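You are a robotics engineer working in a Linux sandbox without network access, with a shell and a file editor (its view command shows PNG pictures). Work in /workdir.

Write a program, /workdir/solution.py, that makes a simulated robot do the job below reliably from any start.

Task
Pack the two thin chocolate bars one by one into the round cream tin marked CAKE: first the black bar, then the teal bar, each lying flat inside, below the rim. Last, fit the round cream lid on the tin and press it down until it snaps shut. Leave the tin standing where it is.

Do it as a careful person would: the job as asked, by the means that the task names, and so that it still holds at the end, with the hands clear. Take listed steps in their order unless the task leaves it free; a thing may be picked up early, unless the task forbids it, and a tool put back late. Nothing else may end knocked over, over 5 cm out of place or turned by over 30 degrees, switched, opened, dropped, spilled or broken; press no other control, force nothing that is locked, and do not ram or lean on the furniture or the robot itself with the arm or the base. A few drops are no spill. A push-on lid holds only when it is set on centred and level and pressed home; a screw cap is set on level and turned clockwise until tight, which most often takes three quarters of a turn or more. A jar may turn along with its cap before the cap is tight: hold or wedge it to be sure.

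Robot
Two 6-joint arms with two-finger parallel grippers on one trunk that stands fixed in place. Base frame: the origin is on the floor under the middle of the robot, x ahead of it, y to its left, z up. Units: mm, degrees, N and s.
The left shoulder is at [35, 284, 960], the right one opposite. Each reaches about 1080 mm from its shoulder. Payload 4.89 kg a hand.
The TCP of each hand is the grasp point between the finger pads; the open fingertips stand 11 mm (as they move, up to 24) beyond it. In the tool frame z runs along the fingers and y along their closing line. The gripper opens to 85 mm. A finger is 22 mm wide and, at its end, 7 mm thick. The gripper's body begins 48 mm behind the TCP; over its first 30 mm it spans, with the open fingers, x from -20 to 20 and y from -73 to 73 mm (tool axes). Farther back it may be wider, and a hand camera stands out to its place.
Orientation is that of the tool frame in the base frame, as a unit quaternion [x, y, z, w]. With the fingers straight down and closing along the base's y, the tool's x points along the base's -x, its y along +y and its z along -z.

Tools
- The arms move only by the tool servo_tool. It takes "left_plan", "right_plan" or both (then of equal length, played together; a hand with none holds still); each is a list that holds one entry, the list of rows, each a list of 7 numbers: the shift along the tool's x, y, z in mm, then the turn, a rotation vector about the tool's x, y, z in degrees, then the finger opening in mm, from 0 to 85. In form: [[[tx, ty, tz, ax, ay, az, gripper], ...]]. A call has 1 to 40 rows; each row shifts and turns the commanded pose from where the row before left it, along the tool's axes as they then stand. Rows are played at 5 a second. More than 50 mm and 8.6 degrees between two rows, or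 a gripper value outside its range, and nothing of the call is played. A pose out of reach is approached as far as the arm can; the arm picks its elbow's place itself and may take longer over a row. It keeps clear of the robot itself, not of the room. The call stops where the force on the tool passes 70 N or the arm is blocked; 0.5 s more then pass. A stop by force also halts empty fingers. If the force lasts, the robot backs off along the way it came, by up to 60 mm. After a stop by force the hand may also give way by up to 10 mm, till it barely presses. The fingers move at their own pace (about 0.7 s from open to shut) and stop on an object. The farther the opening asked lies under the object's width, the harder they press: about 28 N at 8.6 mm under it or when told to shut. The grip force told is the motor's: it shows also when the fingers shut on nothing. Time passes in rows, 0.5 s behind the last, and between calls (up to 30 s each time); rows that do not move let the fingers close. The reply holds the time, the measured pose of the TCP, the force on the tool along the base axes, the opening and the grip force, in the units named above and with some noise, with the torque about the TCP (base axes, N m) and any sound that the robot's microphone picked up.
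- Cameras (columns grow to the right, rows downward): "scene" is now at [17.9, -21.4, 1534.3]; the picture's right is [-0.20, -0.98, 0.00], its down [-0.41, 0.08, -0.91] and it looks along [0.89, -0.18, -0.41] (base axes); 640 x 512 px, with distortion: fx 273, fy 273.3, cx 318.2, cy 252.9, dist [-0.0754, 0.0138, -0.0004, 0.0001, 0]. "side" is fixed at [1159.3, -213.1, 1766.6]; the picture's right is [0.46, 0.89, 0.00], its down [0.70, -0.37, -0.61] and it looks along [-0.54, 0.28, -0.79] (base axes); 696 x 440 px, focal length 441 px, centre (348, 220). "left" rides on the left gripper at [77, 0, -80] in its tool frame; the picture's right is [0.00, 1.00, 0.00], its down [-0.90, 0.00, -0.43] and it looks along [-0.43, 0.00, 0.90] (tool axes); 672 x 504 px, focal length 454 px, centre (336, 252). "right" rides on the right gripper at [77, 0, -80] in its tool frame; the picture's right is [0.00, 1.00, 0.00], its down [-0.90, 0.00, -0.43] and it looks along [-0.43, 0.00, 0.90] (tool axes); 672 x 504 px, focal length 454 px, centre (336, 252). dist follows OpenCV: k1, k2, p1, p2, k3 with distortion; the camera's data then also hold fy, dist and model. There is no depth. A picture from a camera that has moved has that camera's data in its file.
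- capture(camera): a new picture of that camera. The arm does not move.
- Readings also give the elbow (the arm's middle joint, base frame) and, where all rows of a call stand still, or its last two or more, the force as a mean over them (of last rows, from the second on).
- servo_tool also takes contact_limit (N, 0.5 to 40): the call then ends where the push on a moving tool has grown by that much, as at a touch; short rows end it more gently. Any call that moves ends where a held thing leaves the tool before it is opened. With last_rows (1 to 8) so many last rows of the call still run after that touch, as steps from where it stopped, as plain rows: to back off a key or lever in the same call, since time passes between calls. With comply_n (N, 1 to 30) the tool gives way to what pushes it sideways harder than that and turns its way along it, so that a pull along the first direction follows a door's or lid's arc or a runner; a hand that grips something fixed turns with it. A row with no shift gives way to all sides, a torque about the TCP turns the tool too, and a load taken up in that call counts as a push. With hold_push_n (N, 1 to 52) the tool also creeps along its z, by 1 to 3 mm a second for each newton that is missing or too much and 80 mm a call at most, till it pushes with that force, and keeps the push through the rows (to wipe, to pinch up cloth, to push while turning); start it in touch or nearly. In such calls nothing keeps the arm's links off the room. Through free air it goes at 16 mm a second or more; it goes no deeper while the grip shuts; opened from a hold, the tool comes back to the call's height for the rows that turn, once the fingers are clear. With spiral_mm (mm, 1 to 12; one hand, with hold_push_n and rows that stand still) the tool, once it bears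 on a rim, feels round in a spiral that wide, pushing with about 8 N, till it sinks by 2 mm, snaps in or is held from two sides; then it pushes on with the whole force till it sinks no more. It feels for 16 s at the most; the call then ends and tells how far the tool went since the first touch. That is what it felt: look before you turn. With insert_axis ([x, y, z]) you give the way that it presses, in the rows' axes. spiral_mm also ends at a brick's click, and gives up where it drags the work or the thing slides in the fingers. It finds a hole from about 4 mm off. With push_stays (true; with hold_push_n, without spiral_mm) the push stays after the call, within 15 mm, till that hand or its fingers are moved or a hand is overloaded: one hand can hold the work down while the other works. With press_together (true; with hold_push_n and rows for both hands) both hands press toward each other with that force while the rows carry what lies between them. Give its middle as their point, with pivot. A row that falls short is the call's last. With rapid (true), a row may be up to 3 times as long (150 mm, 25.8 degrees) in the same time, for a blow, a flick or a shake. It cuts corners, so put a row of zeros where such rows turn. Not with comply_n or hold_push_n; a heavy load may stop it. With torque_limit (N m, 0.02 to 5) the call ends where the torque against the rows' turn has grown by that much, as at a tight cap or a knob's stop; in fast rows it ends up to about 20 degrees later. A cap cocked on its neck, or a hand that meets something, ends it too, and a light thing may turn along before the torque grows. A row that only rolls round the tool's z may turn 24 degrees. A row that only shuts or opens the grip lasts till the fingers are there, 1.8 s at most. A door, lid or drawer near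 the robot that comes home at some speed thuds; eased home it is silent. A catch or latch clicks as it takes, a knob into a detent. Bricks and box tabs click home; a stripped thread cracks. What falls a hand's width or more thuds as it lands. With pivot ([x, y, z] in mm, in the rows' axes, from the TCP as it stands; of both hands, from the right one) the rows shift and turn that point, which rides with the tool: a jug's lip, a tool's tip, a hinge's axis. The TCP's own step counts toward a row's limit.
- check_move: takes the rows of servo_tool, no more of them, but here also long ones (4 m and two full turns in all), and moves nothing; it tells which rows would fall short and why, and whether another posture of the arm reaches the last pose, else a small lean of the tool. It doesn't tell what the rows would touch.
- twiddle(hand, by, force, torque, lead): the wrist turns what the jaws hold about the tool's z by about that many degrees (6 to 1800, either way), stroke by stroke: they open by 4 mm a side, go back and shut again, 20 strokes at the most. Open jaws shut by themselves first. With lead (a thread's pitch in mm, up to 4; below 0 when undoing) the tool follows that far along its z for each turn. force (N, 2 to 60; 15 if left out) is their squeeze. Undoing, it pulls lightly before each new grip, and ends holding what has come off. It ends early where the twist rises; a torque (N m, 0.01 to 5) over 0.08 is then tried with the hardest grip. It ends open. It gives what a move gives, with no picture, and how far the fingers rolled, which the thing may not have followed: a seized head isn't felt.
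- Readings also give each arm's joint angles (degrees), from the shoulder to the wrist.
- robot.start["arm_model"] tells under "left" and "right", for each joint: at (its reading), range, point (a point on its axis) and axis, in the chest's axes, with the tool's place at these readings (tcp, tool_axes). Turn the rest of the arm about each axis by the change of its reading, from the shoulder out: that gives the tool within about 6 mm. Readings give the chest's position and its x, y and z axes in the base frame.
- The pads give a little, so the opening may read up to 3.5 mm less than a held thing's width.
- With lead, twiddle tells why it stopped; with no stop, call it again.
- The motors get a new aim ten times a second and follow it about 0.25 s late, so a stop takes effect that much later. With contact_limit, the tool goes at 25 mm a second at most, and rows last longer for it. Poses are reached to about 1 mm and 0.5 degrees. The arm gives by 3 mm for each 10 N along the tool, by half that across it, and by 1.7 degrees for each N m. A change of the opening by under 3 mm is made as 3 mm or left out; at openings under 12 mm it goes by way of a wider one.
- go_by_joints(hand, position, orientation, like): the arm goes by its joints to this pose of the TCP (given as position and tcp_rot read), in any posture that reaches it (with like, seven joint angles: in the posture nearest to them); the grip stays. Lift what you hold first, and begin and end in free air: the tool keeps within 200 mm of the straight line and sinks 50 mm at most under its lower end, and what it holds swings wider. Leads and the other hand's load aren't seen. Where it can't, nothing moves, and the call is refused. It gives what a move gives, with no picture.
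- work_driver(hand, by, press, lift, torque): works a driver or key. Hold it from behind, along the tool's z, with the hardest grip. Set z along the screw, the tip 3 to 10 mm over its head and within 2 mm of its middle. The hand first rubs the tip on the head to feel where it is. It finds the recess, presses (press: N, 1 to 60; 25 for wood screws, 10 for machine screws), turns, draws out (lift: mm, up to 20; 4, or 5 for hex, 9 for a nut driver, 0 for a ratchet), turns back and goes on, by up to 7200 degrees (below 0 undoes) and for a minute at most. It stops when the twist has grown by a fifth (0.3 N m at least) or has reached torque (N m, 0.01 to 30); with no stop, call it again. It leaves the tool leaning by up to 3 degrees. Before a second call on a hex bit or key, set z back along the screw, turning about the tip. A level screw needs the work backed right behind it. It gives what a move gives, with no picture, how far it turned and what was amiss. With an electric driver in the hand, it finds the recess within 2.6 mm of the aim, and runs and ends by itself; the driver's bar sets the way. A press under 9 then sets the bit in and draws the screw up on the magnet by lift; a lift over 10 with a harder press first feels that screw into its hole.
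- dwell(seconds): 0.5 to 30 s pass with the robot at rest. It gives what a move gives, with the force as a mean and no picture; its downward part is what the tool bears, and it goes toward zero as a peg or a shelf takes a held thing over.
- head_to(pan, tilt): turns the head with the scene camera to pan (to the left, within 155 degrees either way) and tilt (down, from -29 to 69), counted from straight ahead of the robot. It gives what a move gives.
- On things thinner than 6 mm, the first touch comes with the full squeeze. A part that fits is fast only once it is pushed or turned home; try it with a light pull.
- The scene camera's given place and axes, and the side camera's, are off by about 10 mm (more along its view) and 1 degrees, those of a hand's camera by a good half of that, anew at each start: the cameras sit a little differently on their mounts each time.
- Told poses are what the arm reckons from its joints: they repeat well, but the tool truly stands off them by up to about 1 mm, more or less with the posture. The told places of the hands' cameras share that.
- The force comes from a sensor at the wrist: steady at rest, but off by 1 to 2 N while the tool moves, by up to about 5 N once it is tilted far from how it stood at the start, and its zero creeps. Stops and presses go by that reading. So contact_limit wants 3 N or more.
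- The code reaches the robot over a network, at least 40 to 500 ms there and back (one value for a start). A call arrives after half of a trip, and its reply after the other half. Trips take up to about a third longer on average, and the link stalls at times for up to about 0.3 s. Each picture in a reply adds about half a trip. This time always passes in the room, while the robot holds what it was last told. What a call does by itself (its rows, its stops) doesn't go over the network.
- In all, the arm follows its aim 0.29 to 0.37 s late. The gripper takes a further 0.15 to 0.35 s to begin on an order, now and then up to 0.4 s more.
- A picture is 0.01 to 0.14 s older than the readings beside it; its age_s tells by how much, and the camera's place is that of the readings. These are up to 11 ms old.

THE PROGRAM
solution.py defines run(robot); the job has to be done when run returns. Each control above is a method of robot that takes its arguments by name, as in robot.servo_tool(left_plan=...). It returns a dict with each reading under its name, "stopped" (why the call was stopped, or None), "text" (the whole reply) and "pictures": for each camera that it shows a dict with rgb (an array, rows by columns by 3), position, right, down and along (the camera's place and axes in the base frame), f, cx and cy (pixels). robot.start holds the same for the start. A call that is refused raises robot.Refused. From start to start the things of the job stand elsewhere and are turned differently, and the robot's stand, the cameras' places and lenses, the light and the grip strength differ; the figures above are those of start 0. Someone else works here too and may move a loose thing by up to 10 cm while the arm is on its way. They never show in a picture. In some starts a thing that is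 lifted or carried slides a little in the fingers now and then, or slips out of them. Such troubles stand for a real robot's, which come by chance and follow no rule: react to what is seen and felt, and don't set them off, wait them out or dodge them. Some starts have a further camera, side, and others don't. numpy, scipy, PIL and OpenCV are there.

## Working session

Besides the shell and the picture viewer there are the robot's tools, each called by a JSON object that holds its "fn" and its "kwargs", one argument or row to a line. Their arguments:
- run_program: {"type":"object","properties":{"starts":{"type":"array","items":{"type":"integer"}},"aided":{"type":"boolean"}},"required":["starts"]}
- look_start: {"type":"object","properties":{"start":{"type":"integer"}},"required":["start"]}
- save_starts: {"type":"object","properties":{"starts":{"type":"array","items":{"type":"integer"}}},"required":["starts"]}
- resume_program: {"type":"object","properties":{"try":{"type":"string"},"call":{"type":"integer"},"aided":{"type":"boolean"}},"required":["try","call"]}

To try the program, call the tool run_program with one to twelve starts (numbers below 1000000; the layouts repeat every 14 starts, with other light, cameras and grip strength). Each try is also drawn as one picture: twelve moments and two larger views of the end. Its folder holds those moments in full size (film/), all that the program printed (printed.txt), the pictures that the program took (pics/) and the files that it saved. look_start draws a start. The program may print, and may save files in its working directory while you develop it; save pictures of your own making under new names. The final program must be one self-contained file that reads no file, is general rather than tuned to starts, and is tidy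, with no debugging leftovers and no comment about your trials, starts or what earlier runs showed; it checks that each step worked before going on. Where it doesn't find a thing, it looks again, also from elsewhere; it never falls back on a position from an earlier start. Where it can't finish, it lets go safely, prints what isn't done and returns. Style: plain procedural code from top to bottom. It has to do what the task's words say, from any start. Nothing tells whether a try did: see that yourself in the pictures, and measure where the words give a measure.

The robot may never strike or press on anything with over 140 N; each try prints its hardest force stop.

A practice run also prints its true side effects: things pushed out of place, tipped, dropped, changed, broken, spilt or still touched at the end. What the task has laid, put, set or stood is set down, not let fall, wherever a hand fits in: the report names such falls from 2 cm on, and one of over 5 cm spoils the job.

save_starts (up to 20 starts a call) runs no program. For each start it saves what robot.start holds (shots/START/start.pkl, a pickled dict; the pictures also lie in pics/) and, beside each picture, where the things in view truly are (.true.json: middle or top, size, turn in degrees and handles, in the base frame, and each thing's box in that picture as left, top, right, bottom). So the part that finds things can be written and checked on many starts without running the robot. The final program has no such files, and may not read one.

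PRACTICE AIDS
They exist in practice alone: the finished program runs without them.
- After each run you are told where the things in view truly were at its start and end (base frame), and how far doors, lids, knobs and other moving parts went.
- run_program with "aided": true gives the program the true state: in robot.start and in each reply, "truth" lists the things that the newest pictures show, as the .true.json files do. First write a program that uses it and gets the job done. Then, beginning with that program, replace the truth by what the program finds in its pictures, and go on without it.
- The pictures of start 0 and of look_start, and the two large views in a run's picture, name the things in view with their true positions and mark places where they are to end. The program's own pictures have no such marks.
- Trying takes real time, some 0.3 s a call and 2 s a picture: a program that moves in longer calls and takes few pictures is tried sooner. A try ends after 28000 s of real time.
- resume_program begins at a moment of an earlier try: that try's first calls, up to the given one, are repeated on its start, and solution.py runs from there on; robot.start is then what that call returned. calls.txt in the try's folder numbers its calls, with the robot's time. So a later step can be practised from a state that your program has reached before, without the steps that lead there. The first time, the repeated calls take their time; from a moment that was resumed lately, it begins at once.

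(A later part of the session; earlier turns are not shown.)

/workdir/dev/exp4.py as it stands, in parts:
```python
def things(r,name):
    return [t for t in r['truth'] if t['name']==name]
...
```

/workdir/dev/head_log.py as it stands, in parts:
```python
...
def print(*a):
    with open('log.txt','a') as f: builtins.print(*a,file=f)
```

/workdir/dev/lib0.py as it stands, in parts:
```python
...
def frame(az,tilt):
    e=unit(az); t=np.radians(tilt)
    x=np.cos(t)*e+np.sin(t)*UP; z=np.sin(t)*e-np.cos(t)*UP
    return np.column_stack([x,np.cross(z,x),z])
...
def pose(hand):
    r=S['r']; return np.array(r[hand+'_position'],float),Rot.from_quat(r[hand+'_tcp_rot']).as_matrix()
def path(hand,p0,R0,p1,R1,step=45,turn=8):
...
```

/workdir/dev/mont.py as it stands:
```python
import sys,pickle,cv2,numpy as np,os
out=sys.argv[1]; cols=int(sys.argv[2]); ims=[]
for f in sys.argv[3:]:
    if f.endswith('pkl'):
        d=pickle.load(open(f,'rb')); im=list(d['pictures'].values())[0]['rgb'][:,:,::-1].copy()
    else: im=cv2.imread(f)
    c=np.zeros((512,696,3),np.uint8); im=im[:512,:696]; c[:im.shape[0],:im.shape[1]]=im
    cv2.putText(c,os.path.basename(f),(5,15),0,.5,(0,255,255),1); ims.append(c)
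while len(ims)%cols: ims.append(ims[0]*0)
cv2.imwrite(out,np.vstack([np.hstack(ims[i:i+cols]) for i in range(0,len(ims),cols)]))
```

```bash
cd /workdir; r=runs/007_start3; grep -v -E "biscuit|lid \[" $r/log.txt | cut -c1-170 | head -62; python dev/mont.py pics/a.png 2 $r/snap_*back.pkl
```

```text
move left [ 450  420 1220] err [-0.2 -0.1 -0.5] [ 0.  0. -0.] F [0.6, 0.1, 0.1] [0.19, 0.92, -0.1] gap 85.1 0.1 [-20.1 567.7 -20.1] t 2.4
move right [ 700 -100 1100] err [ 0.2 -0.7 -0.2] [-0.01 -0.   -0.06] F [0.6, 1.8, -0.8] None gap 85.1 0.0 [ 15.1 612.6 175.4] t 8.4
    settle [ 0.5 -0.8 -0.1] [ 0.01 -0.11 -0.05] 9.9
    settle [ 0.5 -0.8 -0.1] [ 0.01 -0.11 -0.05] 11.5
    settle [ 0.5 -0.8 -0.1] [ 0.01 -0.11 -0.05] 13.0
move right [ 750 -300 1020] err [-0.4  0.4 -0.7] [-0.15 -0.13  0.2 ] F [0.8, 0.8, 0.3] None gap 85.1 0.0 [   3.   582.2 -148.7] t 22.0
    settle [-0.2  0.5 -0.7] [-0.28 -0.11  0.28] 23.4
    settle [-0.2  0.5 -0.8] [-0.28 -0.11  0.28] 24.9
    settle [-0.2  0.5 -0.7] [-0.28 -0.11  0.28] 26.4
move right [ 750 -300  950] err [0.2 0.6 0.9] [-0.05 -0.03 -0.15] F [1.0, -0.1, 0.1] None gap 85.1 0.1 [   3.   556.  -149.1] t 28.0
    settle [0.1 0.6 0.7] [-0.08 -0.14 -0.16] 29.6
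    settle [0.1 0.6 0.7] [-0.08 -0.14 -0.16] 31.0
    settle [0.1 0.6 0.7] [-0.05 -0.03 -0.15] 32.5
move right [ 752 -301  950] err [-0.2  0.3 -0.4] [ 0.44  0.1  -0.03] F [0.6, 0.3, -0.2] None gap 85.1 0.1 [   2.7  555.  -149.3] t 33.9
    settle [ 0.   0.2 -0.4] [ 0.44  0.1  -0.03] 35.3
    settle [ 0.   0.2 -0.4] [ 0.44  0.1  -0.03] 36.8
    settle [ 0.   0.2 -0.4] [ 0.44  0.1  -0.03] 38.2
move right [ 700 -100 1100] err [ 0.2 -0.1 -0.4] [ 0.34 -0.    0.23] F [0.3, -0.4, -0.3] None gap 85.1 0.1 [ 15.9 714.3  16.1] t 43.8
    settle [ 0.2  0.  -0.5] [ 0.34 -0.    0.11] 45.3
    settle [ 0.2  0.  -0.5] [ 0.34 -0.    0.11] 46.8
    settle [ 0.2  0.  -0.5] [ 0.34 -0.    0.11] 48.3
{'name': 'chocolate bar', 'centre': [742.0, -121.0, 887.0], 'size': [165.0, 76.0, 13.0], 'yaw': 91.0, 'tilt': 0, 'foot_top_z': [880.0, 893.0]}
move right [ 742. -121. 1000.] err [ 0.3  0.7 -0.1] [ 0.   -0.23 -0.03] F [-0.6, 0.0, 0.0] [0.42, -0.39, -0.17] gap 50.4 0.0 [ 13.4 692.   12.3] t 50.6
      truth a chocolate bar [742.0, -121.0, 887.0] 91.0 0
      truth a chocolate bar [780.0, -300.0, 887.0] -90.0 0
move right [ 742. -121.  930.] err [-0.6 -0.1  0.2] [-0.12  0.34 -0.03] F [0.2, -0.3, 0.1] [0.3, 0.01, -0.55] gap 50.1 0.1 [ 13.2 667.9  12.2] t 53.4
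   >> stopped in row 12 (right hand): the force on the tool changed by as much as was asked; the commanded pose now lies on the row's line, as far along as the tool got
move right [ 742. -121.  890.] err [-0.5 -0.1 23.2] [-0.12  0.34 -0.03] F [0.3, -0.1, 0.3] None gap 50.4 0.0 [ 13.2 662.7  12.2] t 57.0
      truth b chocolate bar [742.0, -121.0, 886.0] 91.0 0
      truth b chocolate bar [780.0, -300.0, 887.0] -90.0 0
drag 3 [701.1, -120.6, 913.1] [0.2, 0.0, 2.8] 157.04251457852706
      truth c chocolate bar [704.0, -121.0, 886.0] 88.0 0
      truth c chocolate bar [780.0, -300.0, 887.0] -90.0 0
drag 5 [741.8, -120.1, 913.3] [-0.6, -0.4, 5.4] -179.3134901091346
      truth c chocolate bar [744.0, -120.0, 886.0] 91.0 0
      truth c chocolate bar [780.0, -300.0, 887.0] -90.0 0
drag 8 [702.2, -120.2, 913.0] [0.3, 0.0, 7.9] 157.15483526083474
      truth c chocolate bar [705.0, -120.0, 886.0] 88.0 0
      truth c chocolate bar [780.0, -300.0, 887.0] -90.0 0
drag 12 [741.8, -120.4, 913.0] [-0.7, -0.4, 10.6] -179.19856364333015
      truth c chocolate bar [744.0, -121.0, 886.0] 90.0 0
      truth c chocolate bar [780.0, -300.0, 887.0] -90.0 0
move right [ 741.8 -120.4 1003. ] err [-0.2  0.  -5.7] [0. 0. 0.] F [0.3, -0.2, 0.0] [-0.32, -0.2, 0.45] gap 84.8 0.1 [ 13.3 689.7  12.5] t 82.4
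    settle [-0.2  0.  -5.8] [0. 0. 0.] 83.9
    settle [-0.2  0.  -5.8] [0. 0. 0.] 85.3
    settle [-0.2  0.  -5.8] [0. 0. 0.] 86.7
      truth d chocolate bar [744.0, -121.0, 887.0] 90.0 0
      truth d chocolate bar [780.0, -300.0, 887.0] -90.0 0
move right [ 744. -121. 1000.] err [0.1 0.8 0.3] [ 0.49 -0.16  0.01] F [-0.2, 0.5, -0.9] [0.21, 0.87, -0.95] gap 84.8 0.0 [  6.2 659.1  96.5] t 92.6
move right [ 744. -121.  920.] err [ 0.5 -0.8 -0.3] [ 0.13 -0.24 -0.22] F [0.1, 1.1, -0.6] [0.67, 1.22, -0.97] gap 84.8 0.0 [  6.1 629.9  96.3] t 94.6
   >> stopped in row 17 (right hand): the force on the tool changed by as much as was asked; the commanded pose now lies on the row's line, as far along as the tool got
move right [ 744. -121.  885.] err [ 0.8 -0.5  9.3] [-0.06  0.33  0.32] F [0.4, 1.3, -0.2] None gap 85.1 0.7 [  6.  621.8  96.8] t 98.9
move right [ 744.8 -121.5  898.3] err [-0.2  0.  -0.7] [-0.43 -0.32 -0.33] F [-0.2, 1.3, -1.0] [0.06, 0.92, -1.1] gap 84.8 0.2 [  6.2 621.8  96.5] t 100.7
grip 60 [744.5, -121.5, 897.8] 75.6 39.9 [-0.4, 1.3, -0.7] 102.9
move right [ 744. -121. 1000.] err [-0.1  0.3  0. ] [ 0.11 -0.06 -0.14] F [-0.2, 0.9, -2.5] [-0.48, 1.16, -1.69] gap 75.6 39.5 [  6.2 656.8  96.5] t 105.0
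move right [ 700 -120 1100] err [ 0.3 -0.4 -0.1] [-0.07 -0.04  0.22] F [0.2, 1.6, -2.0] [0.16, 1.29, -1.98] gap 75.6 40.0 [  8.2 624.1 130.6] t 107.4
move right [ 700  -60 1100] err [-0.5 -0.3  0.1] [ 0.08 -0.73 -0.24] F [2.8, 4.4, -4.9] [1.61, 4.31, -3.51] gap 75.6 40.3 [ -1.2 588.3 175. ] t 111.4
   >> left hand out of reach, approached as far as the arm can: row 24 (row 24: the arm can't take that pose from this posture; short by 13.0 mm and 5.0 degrees)
move left [ 660  110 1177] err [-6.3 10.9  2.2] [-3.7  -3.09  0.16] F [0.8, 0.6, 1.4] None gap 85.1 0.1 [ -7.7 536.9  66.2] t 117.5
      truth back chocolate bar [701.0, -50.0, 1097.0] 81.0 67
      truth back chocolate bar [780.0, -300.0, 887.0] -90.0 0
move left [ 450  420 1220] err [-2.2 -1.5 -1. ] [ 0.    0.   -0.34] F [0.6, 0.3, -0.6] [0.42, 0.5, -0.44] gap 85.1 0.0 [-20.  566.3 -19.6] t 124.4
```

View /workdir/pics/a.png

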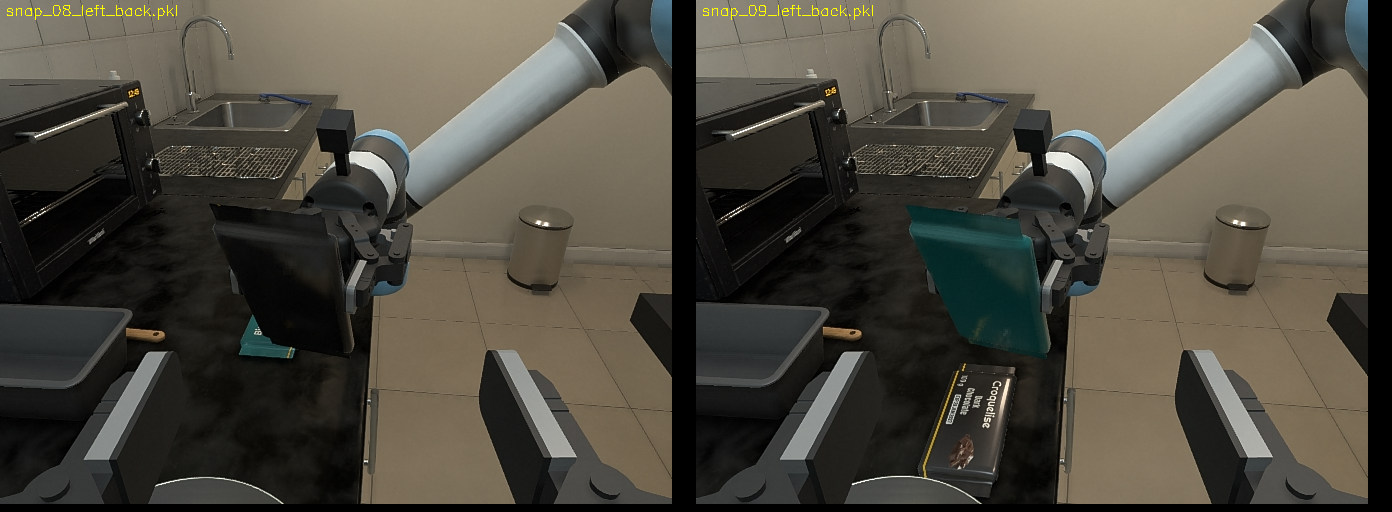

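```bash
mkdir -p /workdir/src; cd /workdir; cat > src/1_head.py <<'E'
"""Packs the black and then the teal chocolate bar into the CAKE tin and snaps the lid on.

Lengths are in mm and angles in degrees. A pose is a pair (position, axes) in the base frame.
A bar's pose lies in the middle of its upper face, x along the bar and z out of that face; the
lid's pose lies in the middle of its top; the tin is known by the middle of its rim.
Everything is found with the hand cameras, which are first calibrated on the tin's rim.
"""
import re

import cv2
import numpy as np
from scipy.optimize import least_squares
from scipy.spatial.transform import Rotation

UP = np.array([0.0, 0.0, 1.0])

# The robot.
ARM_BASE = {"right": np.array([60.0, -420.0, 960.0]), "left": np.array([60.0, 420.0, 960.0])}
SIDE = {"right": 1, "left": -1}
OTHER = {"right": "left", "left": "right"}
CAMERA_IN_TOOL = np.array([77.0, 0.0, -80.0])
CAMERA_LEAN = 25.5
ARM_LENGTH = 806
WRIST_ROLL = 173.5
OPEN = 85

# The things. The usual worktop height only serves to begin the search; then it is measured.
USUAL_WORKTOP = 880
TIN_RADIUS, TIN_HEIGHT, TIN_FLOOR = 97.5, 84.5, 4
BAR_LENGTH, BAR_WIDTH, BAR_THICKNESS = 165, 76, 13
LID_RADIUS, LID_SKIRT, LID_OVER_RIM, KNOB_HEIGHT = 101, 15, 2, 11

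# The wrapper's print in the bar's frame: the gold stripe and the blocks of white text.
STRIPE_Y = -31.4
LABEL = (-25.6, 14.9, -25, -18)
TEXT_BLOCKS = [(-52, 15, 13, 23), (-26, -9, -2.5, 6), (-37, 1, -13.5, -5), (-56, -39, -25, -18), LABEL]


class GiveUp(Exception):
    """The job cannot be finished."""


# ---------------------------------------------------------------- geometry

def towards(azimuth):
    a = np.radians(azimuth)
    return np.stack([np.cos(a), np.sin(a), 0 * a], axis=-1)


def heading(vector):
    return np.degrees(np.arctan2(vector[1], vector[0]))


def turn(axis, degrees):
    return Rotation.from_rotvec(np.asarray(axis) * np.radians(degrees)).as_matrix()


def rotation_between(axes, other):
    return np.degrees(Rotation.from_matrix(axes.T @ other).as_rotvec())


def tilt_of(pose):
    return np.degrees(np.arccos(np.clip(pose[1][2, 2], -1, 1)))


def levelled(axes):
    """These axes, turned the shortest way so that their z points up."""
    return turn(towards(heading(axes[:, 2]) + 90), -tilt_of((None, axes))) @ axes


def apart(a, b):
    """Horizontal distance."""
    return np.linalg.norm((a - b)[..., :2], axis=-1)


def shifted(pose, by):
    return pose[0] + by, pose[1]


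def compose(pose, local):
    return pose[0] + pose[1] @ local[0], pose[1] @ local[1]


def inverse(pose):
    return -pose[1].T @ pose[0], pose[1].T


def place_points(pose, points):
    return pose[0] + points @ pose[1].T


def tool_axes(azimuth, tilt):
    """Fingers down, the camera on the side of the azimuth, the fingertips swung that way by tilt."""
    return turn(UP, azimuth) @ turn([0, 1, 0], -tilt) @ np.diag([1.0, -1.0, -1.0])


E
cat > src/2_vision.py <<'E'
# ---------------------------------------------------------------- pictures

def camera_of(picture, mount):
    """The camera of a picture, corrected by the shift and turn of its mount."""
    axes = np.column_stack([picture[key] for key in ("right", "down", "along")])
    return {"position": picture["position"] + axes @ mount[:3], "axes": axes @ turn(mount[3:6], 1),
            "f": picture["f"], "centre": np.array([picture["cx"], picture["cy"]]) - 0.5,
            "rgb": picture["rgb"], "picture": picture}


def project(cam, points):
    q = (points - cam["position"]) @ cam["axes"]
    return cam["centre"] + cam["f"] * q[..., :2] / np.maximum(q[..., 2:], 1.0)


def on_plane(cam, pixels, point, normal=UP):
    q = (pixels - cam["centre"]) / cam["f"]
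    rays = np.concatenate([q, np.ones_like(q[..., :1])], axis=-1) @ cam["axes"].T
    return cam["position"] + rays * (((point - cam["position"]) @ normal) / (rays @ normal))[..., None]


def sample(image, pixels):
    """The image's values at a grid of pixels; NaN outside the picture."""
    at = np.clip(pixels, -1e4, 1e4).astype(np.float32)
    return cv2.remap(image, at[..., 0], at[..., 1], cv2.INTER_CUBIC,
                     borderMode=cv2.BORDER_CONSTANT, borderValue=(np.nan,) * 3)


def brightness(cam, blur=0.6):
    return cv2.GaussianBlur(cam["rgb"].astype(np.float32).mean(axis=2), (0, 0), blur)


def yellowness(cam):
    rgb = cv2.GaussianBlur(cam["rgb"].astype(np.float32), (0, 0), 0.7)
    return rgb[..., 0] - rgb[..., 2]


def level_grid(cam, z, pitch):
    """A grid of points on the level z that covers what the camera sees of it."""
    rows, columns = cam["rgb"].shape[:2]
    corners = on_plane(cam, np.array([[0, 0], [columns, 0], [0, rows], [columns, rows]]), z * UP)
    low = np.clip(corners.min(axis=0), cam["position"] - 600, cam["position"] - 50)
    high = np.clip(corners.max(axis=0), cam["position"] + 50, cam["position"] + 600)
    x, y = np.meshgrid(np.arange(low[0], high[0], pitch), np.arange(low[1], high[1], pitch))
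    return np.dstack([x, y, np.full_like(x, z)])


def correlate(image, kernel):
    return cv2.filter2D(image.astype(np.float32), -1, kernel.astype(np.float32), borderType=cv2.BORDER_CONSTANT)


def best_cells(score, count, spacing):
    cells = []
    for _ in range(count):
        cells.append(np.unravel_index(score.argmax(), score.shape))
        cv2.circle(score, (int(cells[-1][1]), int(cells[-1][0])), spacing, 0, -1)
    return cells


def peaks(response, offsets):
    """For each row of the response: the offset at which it peaks, and the peak's height."""
    response = np.nan_to_num(response)
    k = response[:, 1:-1].argmax(axis=1) + 1
    a, b, c = (response[np.arange(len(k)), k + i] for i in (-1, 0, 1))
    shift = np.clip(0.5 * (a - c) / np.minimum(a - 2 * b + c, -1e-6), -1, 1)
    return offsets[k] + shift * (offsets[1] - offsets[0]), b


def ridge(middle, one_side, other_side):
    return middle - (one_side + other_side) / 2 - np.abs(one_side - other_side) / 4


# ---------------------------------------------------------------- seeing the tin

def circle_guesses(cam, z, radius):
    """Centres on the level z round which many edges run at this radius."""
    pitch = 1.5
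    grid = level_grid(cam, z, pitch)
    gy, gx = np.nan_to_num(np.gradient(sample(np.sqrt(brightness(cam, 0.7)), project(cam, grid))))
    edges = (gx + 1j * gy) ** 2 / (gx ** 2 + gy ** 2 + 0.3 ** 2)
    steps = np.arange(-int(radius / pitch) - 6, int(radius / pitch) + 7) * pitch
    plane = steps[None, :] + 1j * steps[:, None]
    ring = np.exp(-((np.abs(plane) - radius) / 2.5) ** 2 + 2j * np.angle(plane))
    score = correlate(edges.real, ring.real) + correlate(edges.imag, ring.imag)
    return [grid[cell] for cell in best_cells(score, 2, 8)]


def fit_rim(cam, centre, radius, free_radius):
    """Fits a level circle to the thin bright line of the rim, beginning at a guess."""
    image, spokes = brightness(cam), towards(np.arange(0, 360, 2.0))
    model = np.column_stack([spokes[:, :2], np.full(len(spokes), float(free_radius))])
    chance = np.random.default_rng(0)
    for width in (8, 2.5, 1.5):
        offsets = np.arange(-width, width + 0.1, 0.2)
        at = project(cam, centre + spokes[:, None] * (radius + offsets)[:, None])
        across = at[:, -1] - at[:, 0]
        half_line = 1.3 + 0.6 * cam["f"] / np.linalg.norm(cam["position"] - centre)
        across *= half_line / (np.linalg.norm(across, axis=1, keepdims=True) + 1e-9)
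        found, strength = peaks(ridge(*(sample(image, at + s * across[:, None]) for s in (0, -1, 1))), offsets)
        good = strength > 6
        if good.sum() < 30:
            return None
        trios = chance.choice(np.flatnonzero(good), (300, 3))
        circles = (np.linalg.pinv(model[trios]) @ found[trios][..., None])[..., 0]
        agree = (np.abs(circles @ model.T - found) < max(0.6, 0.12 * width)) & good
        good = agree[agree.sum(axis=1).argmax()]
        pixels = project(cam, (centre + spokes * (radius + found)[:, None])[good])
        step = np.linalg.lstsq(model[good], found[good], rcond=None)[0]
        centre, radius = centre + [step[0], step[1], 0], radius + step[2]
    return {"centre": centre, "radius": radius, "share": good.mean(), "pixels": pixels}


def see_rim(cam, z, least_share, calibrated=True):
    """The rim near the level z. An uncalibrated camera may see it somewhat larger or smaller."""
    radii = TIN_RADIUS * np.array([1.0] if calibrated else [0.87, 0.93, 1.0, 1.07, 1.14])
    fits = [fit_rim(cam, guess, r, not calibrated) for r in radii for guess in circle_guesses(cam, z, r)]
    fits = [fit for fit in fits if fit and fit["share"] >= least_share]
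    return max(fits, key=lambda fit: fit["share"], default=None)


def fit_mount(sightings, tin):
    """The camera's mount and the tin's place that explain all sightings of the rim, and the misfit."""
    def misses(x):
        return [apart(on_plane(camera_of(picture, x[:6]), pixels, x[6:]), x[6:]) - TIN_RADIUS
                for picture, pixels in sightings]

    def cost(x):
        weighted = [miss * 10 / np.sqrt(len(miss)) for miss in misses(x)]
        return np.concatenate(weighted + [x[:3] / 6, x[3:6] / 0.6])

    x = least_squares(cost, np.r_[np.zeros(6), tin], loss="soft_l1", x_scale="jac").x
    return x[:6], x[6:], max(np.sqrt(np.mean(miss ** 2)) for miss in misses(x))


# ---------------------------------------------------------------- seeing the bars

def on_bar(cam, image, bar, x, y, z=0.0):
    return sample(image, project(cam, place_points(bar, np.stack(np.broadcast_arrays(x, y, z), axis=-1))))


def colour_of(cam, bar):
    rgb = on_bar(cam, cam["rgb"].astype(np.float32), bar, np.arange(-60, 61, 4)[:, None], np.arange(-27, 34, 4))
    red, green, _ = rgb[np.isfinite(rgb).all(axis=2)].T
    return "teal" if np.sum(green - red > 8 + 0.1 * green) > 0.12 * len(green) else "black"


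def bar_guesses(cam, z):
    """Poses on the level z at which a gold stripe runs beside white text as it does on the wrapper."""
    grid = level_grid(cam, z, 1.0)
    at, maps = project(cam, grid), []
    for image, size, full in ((yellowness(cam), 7, 60), (brightness(cam), 9, 50)):
        disc = cv2.getStructuringElement(cv2.MORPH_ELLIPSE, (size, size))
        thin = cv2.morphologyEx(np.nan_to_num(sample(image, at)), cv2.MORPH_TOPHAT, disc)
        maps.append(cv2.GaussianBlur(np.clip(thin / full, 0, 1), (0, 0), 1.5)[::2, ::2])
    x, y = np.meshgrid(np.arange(-80, 81, 2.0), np.arange(-80, 81, 2.0))
    off = np.abs(y - STRIPE_Y)
    stripe = (np.abs(x) < 62) * (np.exp(-(off / 2) ** 2) - 0.5 * np.exp(-((off - 6) / 2) ** 2))
    text = sum((x >= a) & (x <= b) & (y >= c) & (y <= d) for a, b, c, d in TEXT_BLOCKS) > 0
    blank = (correlate(text, np.ones((3, 3))) < 0.5) & (np.abs(x + 19) < 43) & (np.abs(y - 3) < 30)
    kernels = [stripe / stripe.clip(0).sum(), text / text.sum() - blank / blank.sum()]
    best, yaws = np.zeros(maps[0].shape), np.zeros(maps[0].shape)
    for yaw in range(0, 360, 4):
        spin = cv2.getRotationMatrix2D((40, 40), -yaw, 1)
        a, b = (correlate(m, cv2.warpAffine(k, spin, (81, 81))).clip(0) for m, k in zip(maps, kernels))
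        yaws[a * b > best] = yaw
        best = np.maximum(best, a * b)
    return [(grid[::2, ::2][cell], turn(UP, yaws[cell]))
            for cell in best_cells(best.copy(), 4, 25) if best[cell] > 0.04]


def fit_flat_bar(cam, bar):
    """Refines a guess by the line of the stripe and the ends of stripe and label; None if they are not there."""
    yellow, white, x = yellowness(cam), brightness(cam), np.arange(-56, 57, 2.0)
    ends = [(white, LABEL[0], -21.5, 0, 2.5, 1), (white, LABEL[1], -21.5, 0, 2.5, -1),
            (yellow, -BAR_LENGTH / 2, -28.6, -6.5, 0.8, 1), (yellow, BAR_LENGTH / 2, -28.6, -6.5, 0.8, -1)]
    for width in (6, 2):
        offsets = np.arange(-width, width + 0.1, 0.2)
        lines = (on_bar(cam, yellow, bar, x[:, None], STRIPE_Y + offsets + s) for s in (0, -2.6, 2.6))
        found, strength = peaks(ridge(*lines), offsets)
        good = strength > 15
        if good.sum() < 15:
            return None
        shift, slope = least_squares(lambda p: (p[0] + p[1] * x - found)[good], [np.median(found[good]), 0],
                                     loss="cauchy", f_scale=0.3).x
        good &= np.abs(shift + slope * x - found) < 0.6
        bar = compose(bar, (np.array([STRIPE_Y * slope, shift, 0]), turn(UP, np.degrees(slope))))
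        offsets, steps = np.arange(-width - 1, width + 1.1, 0.2), 0
        for image, end, y, z, half, sign in ends:
            across = y + np.linspace(-half, half, 5)[:, None]
            a, b = (on_bar(cam, image, bar, end + offsets + s, across, z).mean(axis=0) for s in (-0.7, 0.7))
            steps = steps + np.tanh(np.nan_to_num(sign * (b - a)) / 100)
        found, strength = peaks(steps[None], offsets)
        bar = shifted(bar, bar[1][:, 0] * found[0])
    return bar if good.mean() > 0.5 and strength[0] > 1.05 else None


def see_flat_bar(cam, colour, z):
    fits = (fit_flat_bar(cam, guess) for guess in bar_guesses(cam, z))
    return next((bar for bar in fits if bar and colour_of(cam, bar) == colour), None)


def features(cam):
    image = np.sqrt(255 * brightness(cam, 0.5)).astype(np.uint8)
    points, descriptors = cv2.SIFT_create(contrastThreshold=0.02).detectAndCompute(image, None)
    return np.array([point.pt for point in points]).reshape(-1, 2) - 0.25, descriptors


def learn_print(cam, bar):
    """The features of the wrapper's print, with their places in the bar's frame."""
    pixels, descriptors = features(cam)
    local = place_points(inverse(bar), on_plane(cam, pixels, bar[0]))
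    keep = (np.abs(local[:, 0]) < 61) & (np.abs(local[:, 1]) < 28)
    return local[keep] * [1, 1, 0], descriptors[keep]


def see_print(cam, colour, learned):
    """The bar in any pose, recognised by its learned print."""
    pixels, descriptors = features(cam)
    if len(pixels) < 10:
        return None
    matches = cv2.BFMatcher().knnMatch(learned[1], descriptors, k=2)
    pairs = np.array([(m.queryIdx, m.trainIdx) for m, n in matches if m.distance < 0.8 * n.distance])
    if len(pairs) < 12:
        return None
    local, pixels = learned[0][pairs[:, 0]], pixels[pairs[:, 1]]
    mapping, agree = cv2.findHomography(local[:, :2], pixels, cv2.RANSAC, 2.5)
    if mapping is None or agree.sum() < 12:
        return None
    local, pixels = local[agree.ravel() > 0], pixels[agree.ravel() > 0]
    lens = np.array([[cam["f"], 0, cam["centre"][0]], [0, cam["f"], cam["centre"][1]], [0, 0, 1]])
    solved, spin, shift = cv2.solvePnP(local, pixels, lens, None, flags=cv2.SOLVEPNP_IPPE)
    if not solved or not np.isfinite(spin).all():
        return None
    spin, shift = cv2.solvePnPRefineLM(local, pixels, lens, None, spin, shift)
    axes = Rotation.from_matrix(cam["axes"] @ cv2.Rodrigues(spin)[0]).as_matrix()
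    bar = cam["position"] + cam["axes"] @ shift.ravel(), axes
    miss = np.sqrt(np.mean((project(cam, place_points(bar, local)) - pixels) ** 2))
    return bar if miss < 1.5 and local[:, :2].std(axis=0).min() > 3 and colour_of(cam, bar) == colour else None


# ---------------------------------------------------------------- seeing the lid

def knob_pixels(cam):
    """The middles of small round islands in large, bright, plain areas."""
    image = brightness(cam, 1.0)
    slope = np.hypot(*np.gradient(image))
    plain = cv2.erode(((image > 60) & (slope < 0.04 * image)).astype(np.uint8), np.ones((3, 3)))
    contours, family = cv2.findContours(plain, cv2.RETR_CCOMP, cv2.CHAIN_APPROX_NONE)
    knobs = []
    for contour, (_, _, _, parent) in zip(contours, family[0] if contours else []):
        area, (middle, radius) = cv2.contourArea(contour), cv2.minEnclosingCircle(contour)
        if parent >= 0 and 7 < radius < 70 and area > 1.6 * radius ** 2 and cv2.contourArea(contours[parent]) > 12 * area:
            knobs.append(np.array(middle))
    return knobs[:4]


def lid_outline(cam, lid, spokes, offsets):
    """Points across the lid's outline: at its upper edge, or at its skirt's foot where that shows."""
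    out = spokes @ lid[1].T
    drop = np.where(out @ (cam["position"] - lid[0]) > LID_RADIUS, LID_SKIRT, 1.5)
    return lid[0] + out[:, None] * (LID_RADIUS + offsets)[:, None] - drop[:, None, None] * lid[1][:, 2], drop


def lid_guess(cam, knob, worktop):
    """The height and tilt at which a lid round this knob fits the picture best."""
    image, spokes = np.log(brightness(cam, 1.5) + 10), towards(np.arange(0, 360, 8.0))
    tilts = [np.eye(3)] + [turn(towards(a), t) for t in (10, 20, 30, 40) for a in range(0, 360, 30)]
    knobs = [on_plane(cam, knob, (worktop + height) * UP) for height in range(15, 150, 7)]
    lids = [(point - KNOB_HEIGHT * axes[:, 2], axes) for point in knobs for axes in tilts]
    outlines = np.array([lid_outline(cam, lid, spokes, np.array([-3.0, 3.0]))[0] for lid in lids])
    inside, outside = (sample(image, project(cam, outlines[:, :, side])) for side in (0, 1))
    return lids[np.nan_to_num(inside - outside).clip(0, 0.6).sum(axis=1).argmax()]


def fit_lid(cam, lid, knob=None, level=False):
    """Fits the lid's pose to its outline, beginning at a guess; None if too little of the outline is there."""
    image, spokes = brightness(cam), towards(np.arange(0, 360, 3.0))
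    for width in (12, 6, 3, 1.5):
        offsets = np.arange(-width, width + 0.1, 0.2)
        inside, outside = (sample(image, project(cam, lid_outline(cam, lid, spokes, offsets + s)[0])) for s in (-0.7, 0.7))
        found, strength = peaks(inside - outside, offsets)
        good = strength > 20
        if good.sum() < 30:
            return None
        middle, drop = lid_outline(cam, lid, spokes[good], np.zeros(1))
        pixels = project(cam, middle[:, 0] + found[good, None] * (spokes[good] @ lid[1].T))

        def moved(x):
            return lid[0] + x[:3], turn([x[3], x[4], 0], 0 if level else 1) @ lid[1]

        def misses(x):
            centre, normal = moved(x)[0], moved(x)[1][:, 2]
            centres = centre - drop[:, None] * normal
            edge = np.linalg.norm(on_plane(cam, pixels, centres, normal) - centres, axis=1) - LID_RADIUS
            top = centre + KNOB_HEIGHT * normal
            return np.r_[edge, [] if knob is None else (on_plane(cam, knob, top, normal) - top) / 3, x[3:] / 30]

        result = least_squares(misses, np.zeros(5), loss="cauchy", f_scale=0.15 * width)
        lid, support = moved(result.x), np.sum(np.abs(result.fun[:good.sum()]) < 0.7)
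    return lid if support > 0.4 * len(spokes) else None


def see_lid(cam, worktop):
    for knob in knob_pixels(cam):
        lid = fit_lid(cam, lid_guess(cam, knob, worktop), knob)
        if lid and tilt_of(lid) < 4 and lid[0][2] < worktop + 30:
            lid = fit_lid(cam, (lid[0], levelled(lid[1])), level=True)
        if lid:
            return lid
    return None


E
cat src/1_head.py src/2_vision.py > dev/v1.py
cat > dev/t_lid.py <<'E'
import sys,glob,pickle,time; sys.path.insert(0,'dev')
from v1 import *
np.set_printoptions(precision=2,suppress=True,linewidth=200)
M=pickle.load(open('dev/M.pkl','rb'))
def load(f):
    d=pickle.load(open(f,'rb')); return d,list(d['pictures'].values())[0]
E={}
for run in sorted(glob.glob('runs/00[45]_*')):
    if (run,'left') not in M: continue
    for f in sorted(glob.glob(run+'/snap_*_left_*.pkl')):
        kind=f.split('_')[-1][:-4]
        d,p=load(f); cam=camera_of(p,M[run,'left'][:6])
        T=[t for t in d['truth'] if t['name']=='lid']
        if kind in('cal','tin'): continue
        if not T: print('no truth',f); continue
        T=T[0]; t=time.time()
        if kind in('lidgrip','lidlift','lidover'):
            l=fit_lid(cam,(np.array(d['left_position'])-[0,0,28],np.eye(3)))
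        else: l=see_lid(cam,880)
        if l is None: print('none',f,len(knob_pixels(cam))); continue
        E.setdefault(kind,[]).append(np.r_[l[0]-T['centre'],tilt_of(l),T['tilt'],time.time()-t])
for k,v in E.items():
    v=np.array(v); print(k,len(v),' mean',v.mean(0),' std ',v.std(0),'\n    min ',v.min(0),' max ',v.max(0))
E
python dev/t_lid.py
```

```text
none runs/004_start14/snap_37_left_lidgrip.pkl 0
none runs/004_start14/snap_38_left_lidlift.pkl 0
none runs/004_start14/snap_39_left_lidover.pkl 0
none runs/004_start16/snap_37_left_lidgrip.pkl 0
none runs/004_start16/snap_38_left_lidlift.pkl 0
none runs/004_start16/snap_39_left_lidover.pkl 0
none runs/004_start17/snap_37_left_lidgrip.pkl 0
none runs/004_start17/snap_38_left_lidlift.pkl 0
none runs/004_start17/snap_39_left_lidover.pkl 0
none runs/005_start10/snap_37_left_lidgrip.pkl 0
none runs/005_start10/snap_38_left_lidlift.pkl 0
none runs/005_start10/snap_39_left_lidover.pkl 0
none runs/005_start11/snap_35_left_lidgrip.pkl 0
none runs/005_start11/snap_36_left_lidlift.pkl 0
none runs/005_start11/snap_37_left_lidover.pkl 0
none runs/005_start23/snap_51_left_lidlift.pkl 1
none runs/005_start23/snap_52_left_lidover.pkl 0
none runs/005_start4/snap_35_left_lidgrip.pkl 0
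none runs/005_start4/snap_36_left_lidlift.pkl 0
none runs/005_start4/snap_37_left_lidover.pkl 0
none runs/005_start6/snap_35_left_lidgrip.pkl 0
none runs/005_start6/snap_36_left_lidlift.pkl 0
none runs/005_start6/snap_37_left_lidover.pkl 0
none runs/005_start7/snap_35_left_lidgrip.pkl 0
none runs/005_start7/snap_36_left_lidlift.pkl 0
none runs/005_start7/snap_37_left_lidover.pkl 0
survey 11  mean [ 1.06  0.37 -5.14  0.    0.    0.09]  std  [1.14 0.71 1.57 0.   0.   0.02] 
    min  [-0.88 -1.06 -7.88  0.    0.    0.07]  max  [ 2.82  1.48 -1.78  0.    0.    0.16]
lid 11  mean [ 1.04 -0.07 -3.8   0.    0.    0.08]  std  [1.1  0.66 1.3  0.   0.   0.01] 
    min  [-0.78 -1.14 -5.55  0.    0.    0.07]  max  [ 2.68  0.94 -0.97  0.    0.    0.09]
lidabove 11  mean [ 1.26 -0.13 -3.59  0.    0.    0.08]  std  [0.9  0.84 1.17 0.   0.   0.01] 
    min  [-0.23 -1.83 -5.21  0.    0.    0.07]  max  [ 2.71  1.3  -1.1   0.    0.    0.09]
lidhover 11  mean [ 1.66 -0.2  -2.65  0.    0.    0.08]  std  [0.96 0.82 1.12 0.   0.   0.01] 
    min  [-0.09 -2.11 -4.31  0.    0.    0.07]  max  [ 3.14  1.08 -0.31  0.    0.    0.09]
end 10  mean [ 1.2  -0.08 -3.16  0.18  0.    0.06]  std  [1.09 0.69 1.13 0.08 0.   0.01] 
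    min  [-0.62 -1.5  -4.58  0.07  0.    0.05]  max  [ 2.83  0.99 -0.88  0.29  0.    0.07]
lidgrip 3  mean [ 2.63 -0.04 -2.38  0.19  0.    0.02]  std  [0.86 0.31 1.   0.04 0.   0.  ] 
    min  [ 1.55 -0.46 -3.67  0.15  0.    0.02]  max  [ 3.66  0.26 -1.22  0.24  0.    0.02]
lidlift 2  mean [ 2.46  0.62 -2.63  0.43  0.    0.02]  std  [1.18 0.   0.8  0.02 0.   0.  ] 
    min  [ 1.28  0.61 -3.43  0.41  0.    0.02]  max  [ 3.64  0.62 -1.83  0.45  0.    0.02]
lidover 2  mean [ 2.77  0.47 -2.48  0.38  0.    0.02]  std  [1.22 0.12 0.94 0.04 0.   0.  ] 
    min  [ 1.55  0.35 -3.42  0.34  0.    0.02]  max  [ 3.99  0.6  -1.54  0.43  0.    0.02]
```

```bash
cd /workdir; sed -i 's/^LID_RADIUS, LID_SKIRT, LID_OVER_RIM, KNOB_HEIGHT = 101, 15, 2, 11/LID_RADIUS, LID_SKIRT, LID_OVER_RIM, KNOB_HEIGHT = 100.2, 15, 2, 14/' src/1_head.py; cat src/1_head.py src/2_vision.py > dev/v1.py; python dev/mont.py pics/a.png 3 runs/004_start1[467]/snap_39_left_lidover.pkl runs/005_start{10,11,4}/snap_*_left_lidover.pkl; python - <<'E'
import pickle,numpy as np
np.set_printoptions(precision=2,suppress=True,linewidth=200)
M=pickle.load(open('dev/M.pkl','rb'))
for h in('left','right'):
    a=np.array([v[:6] for k,v in M.items() if k[1]==h]); print(h,a.mean(0),a.std(0))
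E
```

```text
left [ 0.35  0.81 -2.49  0.02  0.1  -0.05] [3.57 3.56 8.45 0.28 0.21 0.19]
right [-0.47 -0.07  1.86 -0.06 -0.03 -0.22] [1.54 2.31 6.27 0.36 0.2  0.44]
```

View /workdir/pics/a.png

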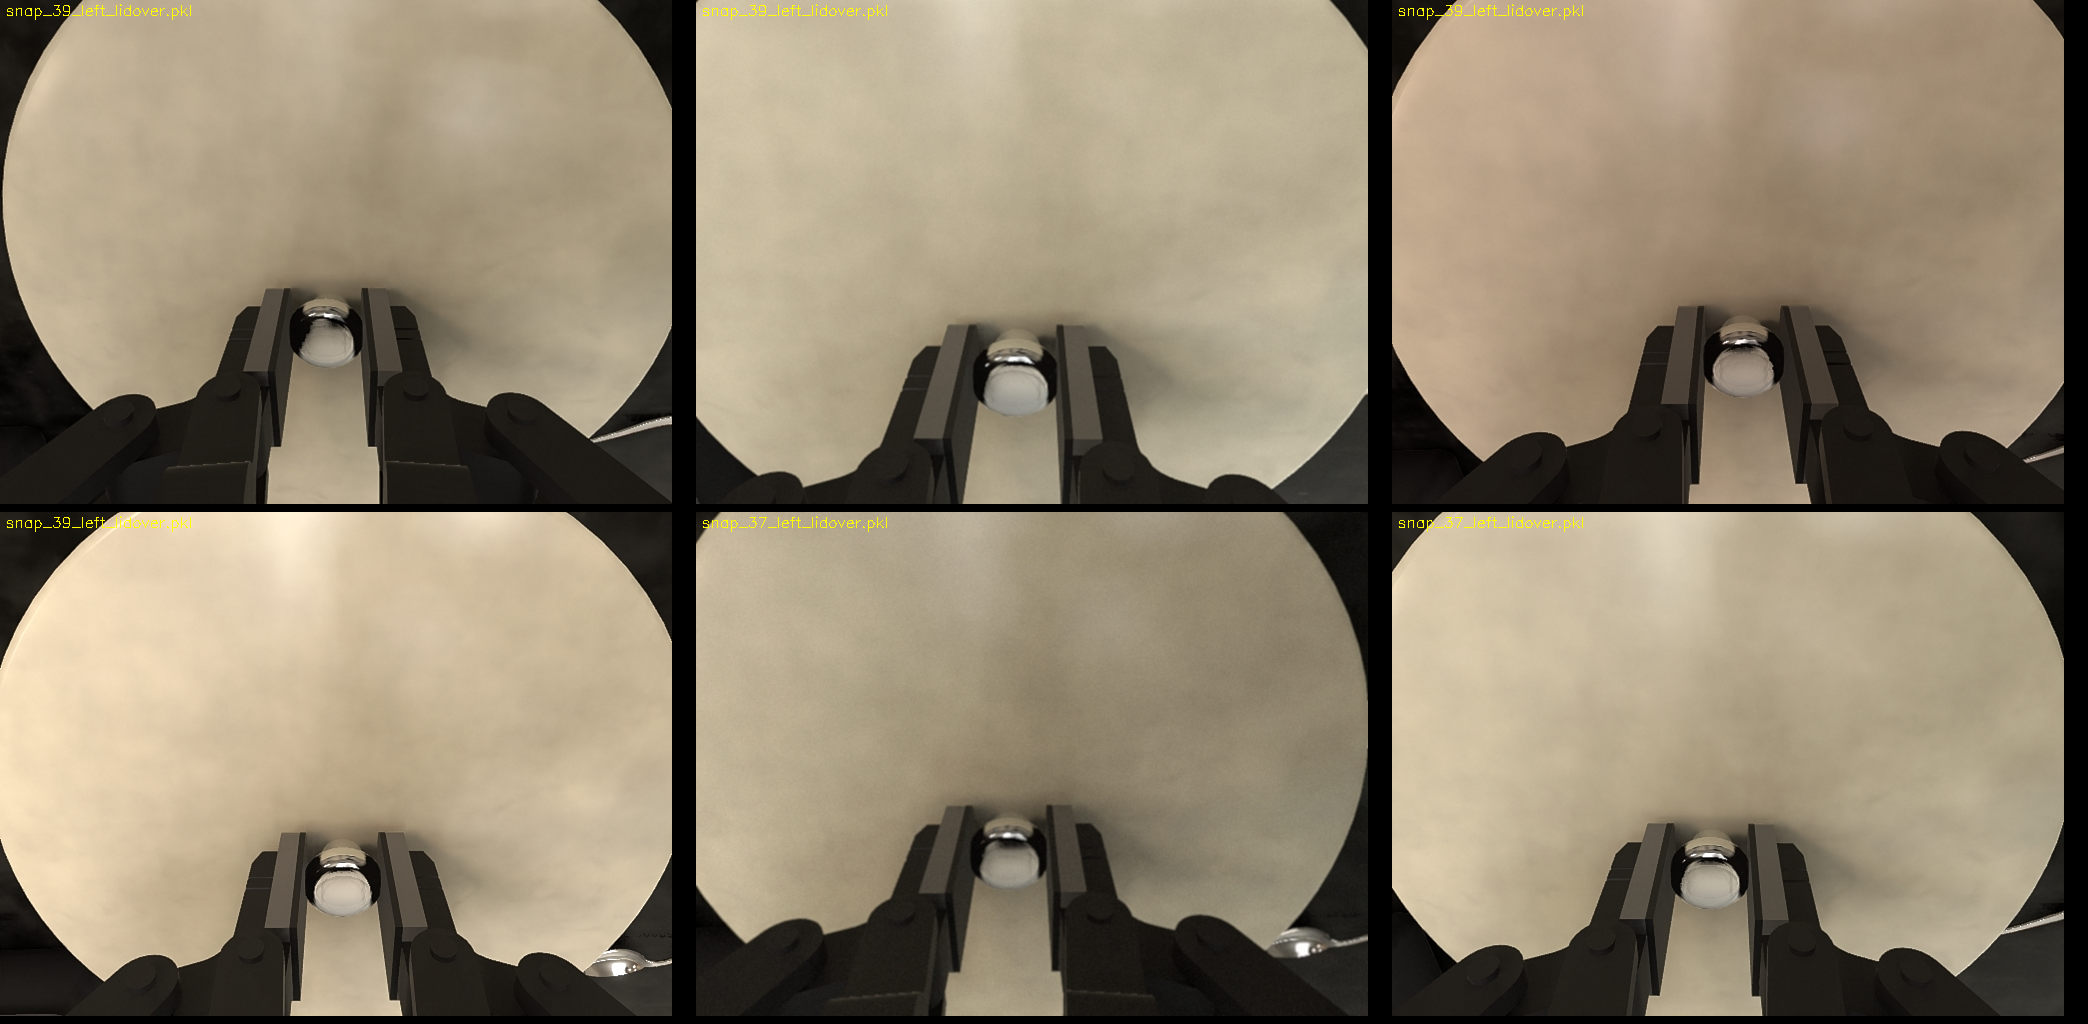

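```bash
cd /workdir; python - <<'E'
s=open('src/2_vision.py').read()
s=s.replace('''def fit_lid(cam, lid, knob=None, level=False):''','''def fit_lid(cam, lid, least_share, knob=None, level=False):''')
s=s.replace('''towards(np.arange(0, 360, 3.0))
    for width in (12, 6, 3, 1.5):''','''towards(np.arange(0, 360, 1.0))
    for width in (12, 6, 3, 1.5):''')
s=s.replace('''        if good.sum() < 30:
            return None
        middle, drop''','''        if good.mean() < least_share:
            return None
        middle, drop''')
s=s.replace('''(on_plane(cam, knob, top, normal) - top) / 3, x[3:] / 30]''','''(on_plane(cam, knob, top, normal) - top) / 2, x / 20]''')
s=s.replace('''support > 0.4 * len(spokes)''','''support >= least_share * len(spokes)''')
s=s.replace('''lid_guess(cam, knob, worktop), knob)''','''lid_guess(cam, knob, worktop), 0.4, knob)''')
s=s.replace('''levelled(lid[1])), level=True)''','''levelled(lid[1])), 0.4, level=True)''')
open('src/2_vision.py','w').write(s)
s=open('dev/t_lid.py').read()
s=s.replace("-[0,0,28],np.eye(3)))","-[0,0,28],np.eye(3)),0.05)")
s=s.replace("if kind in('cal','tin'): continue","""if kind=='cal': continue
        if kind=='tin':
            r=see_rim(cam,M[run,'left'][9],0.4); T=[t for t in d['truth'] if t['name']=='biscuit tin'][0]
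            E.setdefault(kind,[]).append(np.r_[r['centre']-T['centre'],r['share'],M[run,'left'][7:9]-T['centre'][:2]]); continue""")
s+="\nprint(np.array(E['lidover']))\nprint(np.array(E['tin']))"
open('dev/t_lid.py','w').write(s)
E
cat src/1_head.py src/2_vision.py > dev/v1.py; python dev/t_lid.py
```

```text
none runs/005_start23/snap_51_left_lidlift.pkl 1
none runs/005_start7/snap_35_left_lidgrip.pkl 0
none runs/005_start7/snap_36_left_lidlift.pkl 0
none runs/005_start7/snap_37_left_lidover.pkl 0
survey 11  mean [ 0.15  0.14 -1.94  0.    0.    0.11]  std  [1.13 0.76 1.53 0.   0.   0.01] 
    min  [-1.8  -1.23 -4.57  0.    0.    0.1 ]  max  [1.89 1.34 1.32 0.   0.   0.15]
tin 11  mean [ 0.34 -0.13 42.16  0.86  0.21 -0.13]  std  [0.9  0.74 1.12 0.06 0.83 0.69] 
    min  [-1.45 -1.73 40.53  0.8  -0.98 -1.45]  max  [ 1.75  1.11 44.23  1.    1.38  1.09]
lid 11  mean [ 0.45 -0.14 -1.82  0.    0.    0.11]  std  [1.05 0.67 1.29 0.   0.   0.01] 
    min  [-1.38 -1.51 -3.51  0.    0.    0.1 ]  max  [2.04 0.97 0.93 0.   0.   0.12]
lidabove 11  mean [ 0.64 -0.13 -1.84  0.    0.    0.1 ]  std  [0.88 0.83 1.15 0.   0.   0.  ] 
    min  [-0.83 -1.81 -3.41  0.    0.    0.1 ]  max  [2.01 1.32 0.55 0.   0.   0.11]
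lidhover 11  mean [ 1.04 -0.19 -1.51  0.    0.    0.11]  std  [0.93 0.82 1.1  0.   0.   0.  ] 
    min  [-0.68 -2.08 -3.1   0.    0.    0.1 ]  max  [2.44 1.13 0.74 0.   0.   0.11]
lidgrip 10  mean [ 1.17 -0.12 -1.47  0.28  0.    0.03]  std  [0.88 0.99 1.13 0.14 0.   0.  ] 
    min  [-0.27 -2.19 -2.79  0.05  0.    0.03]  max  [2.89 1.39 1.04 0.48 0.   0.03]
lidlift 9  mean [ 1.11  0.1  -1.41  0.3   0.22  0.03]  std  [0.82 0.99 0.96 0.16 0.42 0.  ] 
    min  [ 0.18 -2.18 -2.44  0.02  0.    0.03]  max  [2.97 1.06 0.91 0.55 1.   0.04]
lidover 10  mean [  3.67 -21.72  11.4    4.45   0.7    0.04]  std  [ 7.59 65.35 38.32 10.92  1.19  0.01] 
    min  [  -0.34 -217.76   -2.43    0.04    0.      0.03]  max  [ 26.28   1.27 126.32  37.03   4.     0.07]
end 10  mean [ 0.56 -0.08 -1.7   0.19  0.    0.08]  std  [1.08 0.69 1.09 0.09 0.   0.01] 
    min  [-1.23 -1.46 -3.03  0.06  0.    0.07]  max  [2.16 1.04 0.49 0.32 0.   0.09]
[[   1.55    0.36   -1.32    4.2     4.      0.03]
 [   0.84    0.51   -0.62    0.4     0.      0.03]
 [  -0.34   -2.4     0.72    0.04    0.      0.03]
 [   1.15    1.27   -1.96    0.23    0.      0.03]
 [   1.01   -0.71   -2.18    0.42    1.      0.03]
 [   0.34    0.54   -1.66    0.57    1.      0.03]
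 [  26.28 -217.76  126.32   37.03    0.      0.07]
 [   3.27    0.37   -2.43    0.46    0.      0.03]
 [   1.8     1.19   -2.15    0.37    0.      0.03]
 [   0.84   -0.54   -0.75    0.8     1.      0.03]]
[[ 1.09 -0.51 42.31  0.8   1.1  -0.31]
 [-0.02  0.45 42.44  0.96 -0.41  0.31]
 [-1.45 -1.73 44.23  0.82 -0.98 -1.45]
 [ 0.44  0.32 40.97  0.82 -0.09  0.28]
 [ 0.58 -0.87 41.53  0.87  0.65 -1.08]
 [-0.43  0.56 41.46  0.81 -0.86  0.58]
 [ 1.19 -0.49 43.69  0.84  1.38 -0.29]
 [ 1.75  0.22 40.53  1.    1.22  0.1 ]
 [ 1.21  1.11 41.1   0.84  0.88  1.09]
 [-0.1  -0.23 42.52  0.85  0.03 -0.25]
 [-0.55 -0.28 43.01  0.82 -0.56 -0.36]]
```

```bash
cd /workdir; python - <<'E'
s=open('src/2_vision.py').read()
s=s.replace('''    """Points across the lid's outline: at its upper edge, or at its skirt's foot where that shows."""
    out = spokes @ lid[1].T
    drop = np.where(out @ (cam["position"] - lid[0]) > LID_RADIUS, LID_SKIRT, 1.5)
''','''    """Points across the lid's outline: on its rounded shoulder, or at its skirt's foot where that shows."""
    out, eye = spokes @ lid[1].T, cam["position"] - lid[0]
    slant = np.arctan2(LID_RADIUS - out @ eye, lid[1][:, 2] @ eye)
    drop = np.where(slant < 0, LID_SKIRT, LID_SHOULDER * (1 - np.tan(slant / 2)))
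''')
open('src/2_vision.py','w').write(s)
s=open('src/1_head.py').read()
s=s.replace("LID_RADIUS, LID_SKIRT, LID_OVER_RIM, KNOB_HEIGHT = 100.2, 15, 2, 14","LID_RADIUS, LID_SKIRT, LID_SHOULDER, LID_OVER_RIM, KNOB_HEIGHT = 100.2, 15, 3.5, 2, 14")
open('src/1_head.py','w').write(s)
E
cat src/1_head.py src/2_vision.py > dev/v1.py; python dev/t_lid.py | grep -E "mean"; python dev/mont.py pics/a.png 2 runs/005_start7/snap_37_left_lidover.pkl runs/005_start23/snap_51_left_lidlift.pkl
```

```text
survey 11  mean [ 0.07  0.12 -0.58  0.    0.    0.12]  std  [1.13 0.77 1.52 0.   0.   0.02] 
tin 11  mean [ 0.34 -0.13 42.16  0.86  0.21 -0.13]  std  [0.9  0.74 1.12 0.06 0.83 0.69] 
lid 11  mean [ 0.32 -0.16 -0.67  0.    0.    0.11]  std  [1.04 0.7  1.25 0.   0.   0.01] 
lidabove 11  mean [ 0.43 -0.13 -0.76  0.    0.    0.11]  std  [0.9  0.83 1.15 0.   0.   0.01] 
lidhover 11  mean [ 0.6  -0.19 -0.77  0.    0.    0.11]  std  [0.98 0.82 1.1  0.   0.   0.01] 
lidgrip 10  mean [ 1.07 -0.11 -0.81  0.24  0.    0.03]  std  [0.91 0.95 1.09 0.15 0.   0.  ] 
lidlift 9  mean [ 0.96  0.   -0.74  0.43  0.22  0.03]  std  [0.89 1.23 0.97 0.18 0.42 0.  ] 
lidover 10  mean [  3.55 -21.73  11.99   4.46   0.7    0.04]  std  [ 7.51 65.43 38.19 10.91  1.19  0.01] 
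end 10  mean [ 0.53 -0.08 -0.61  0.27  0.    0.08]  std  [1.09 0.69 1.07 0.15 0.   0.  ] 
```

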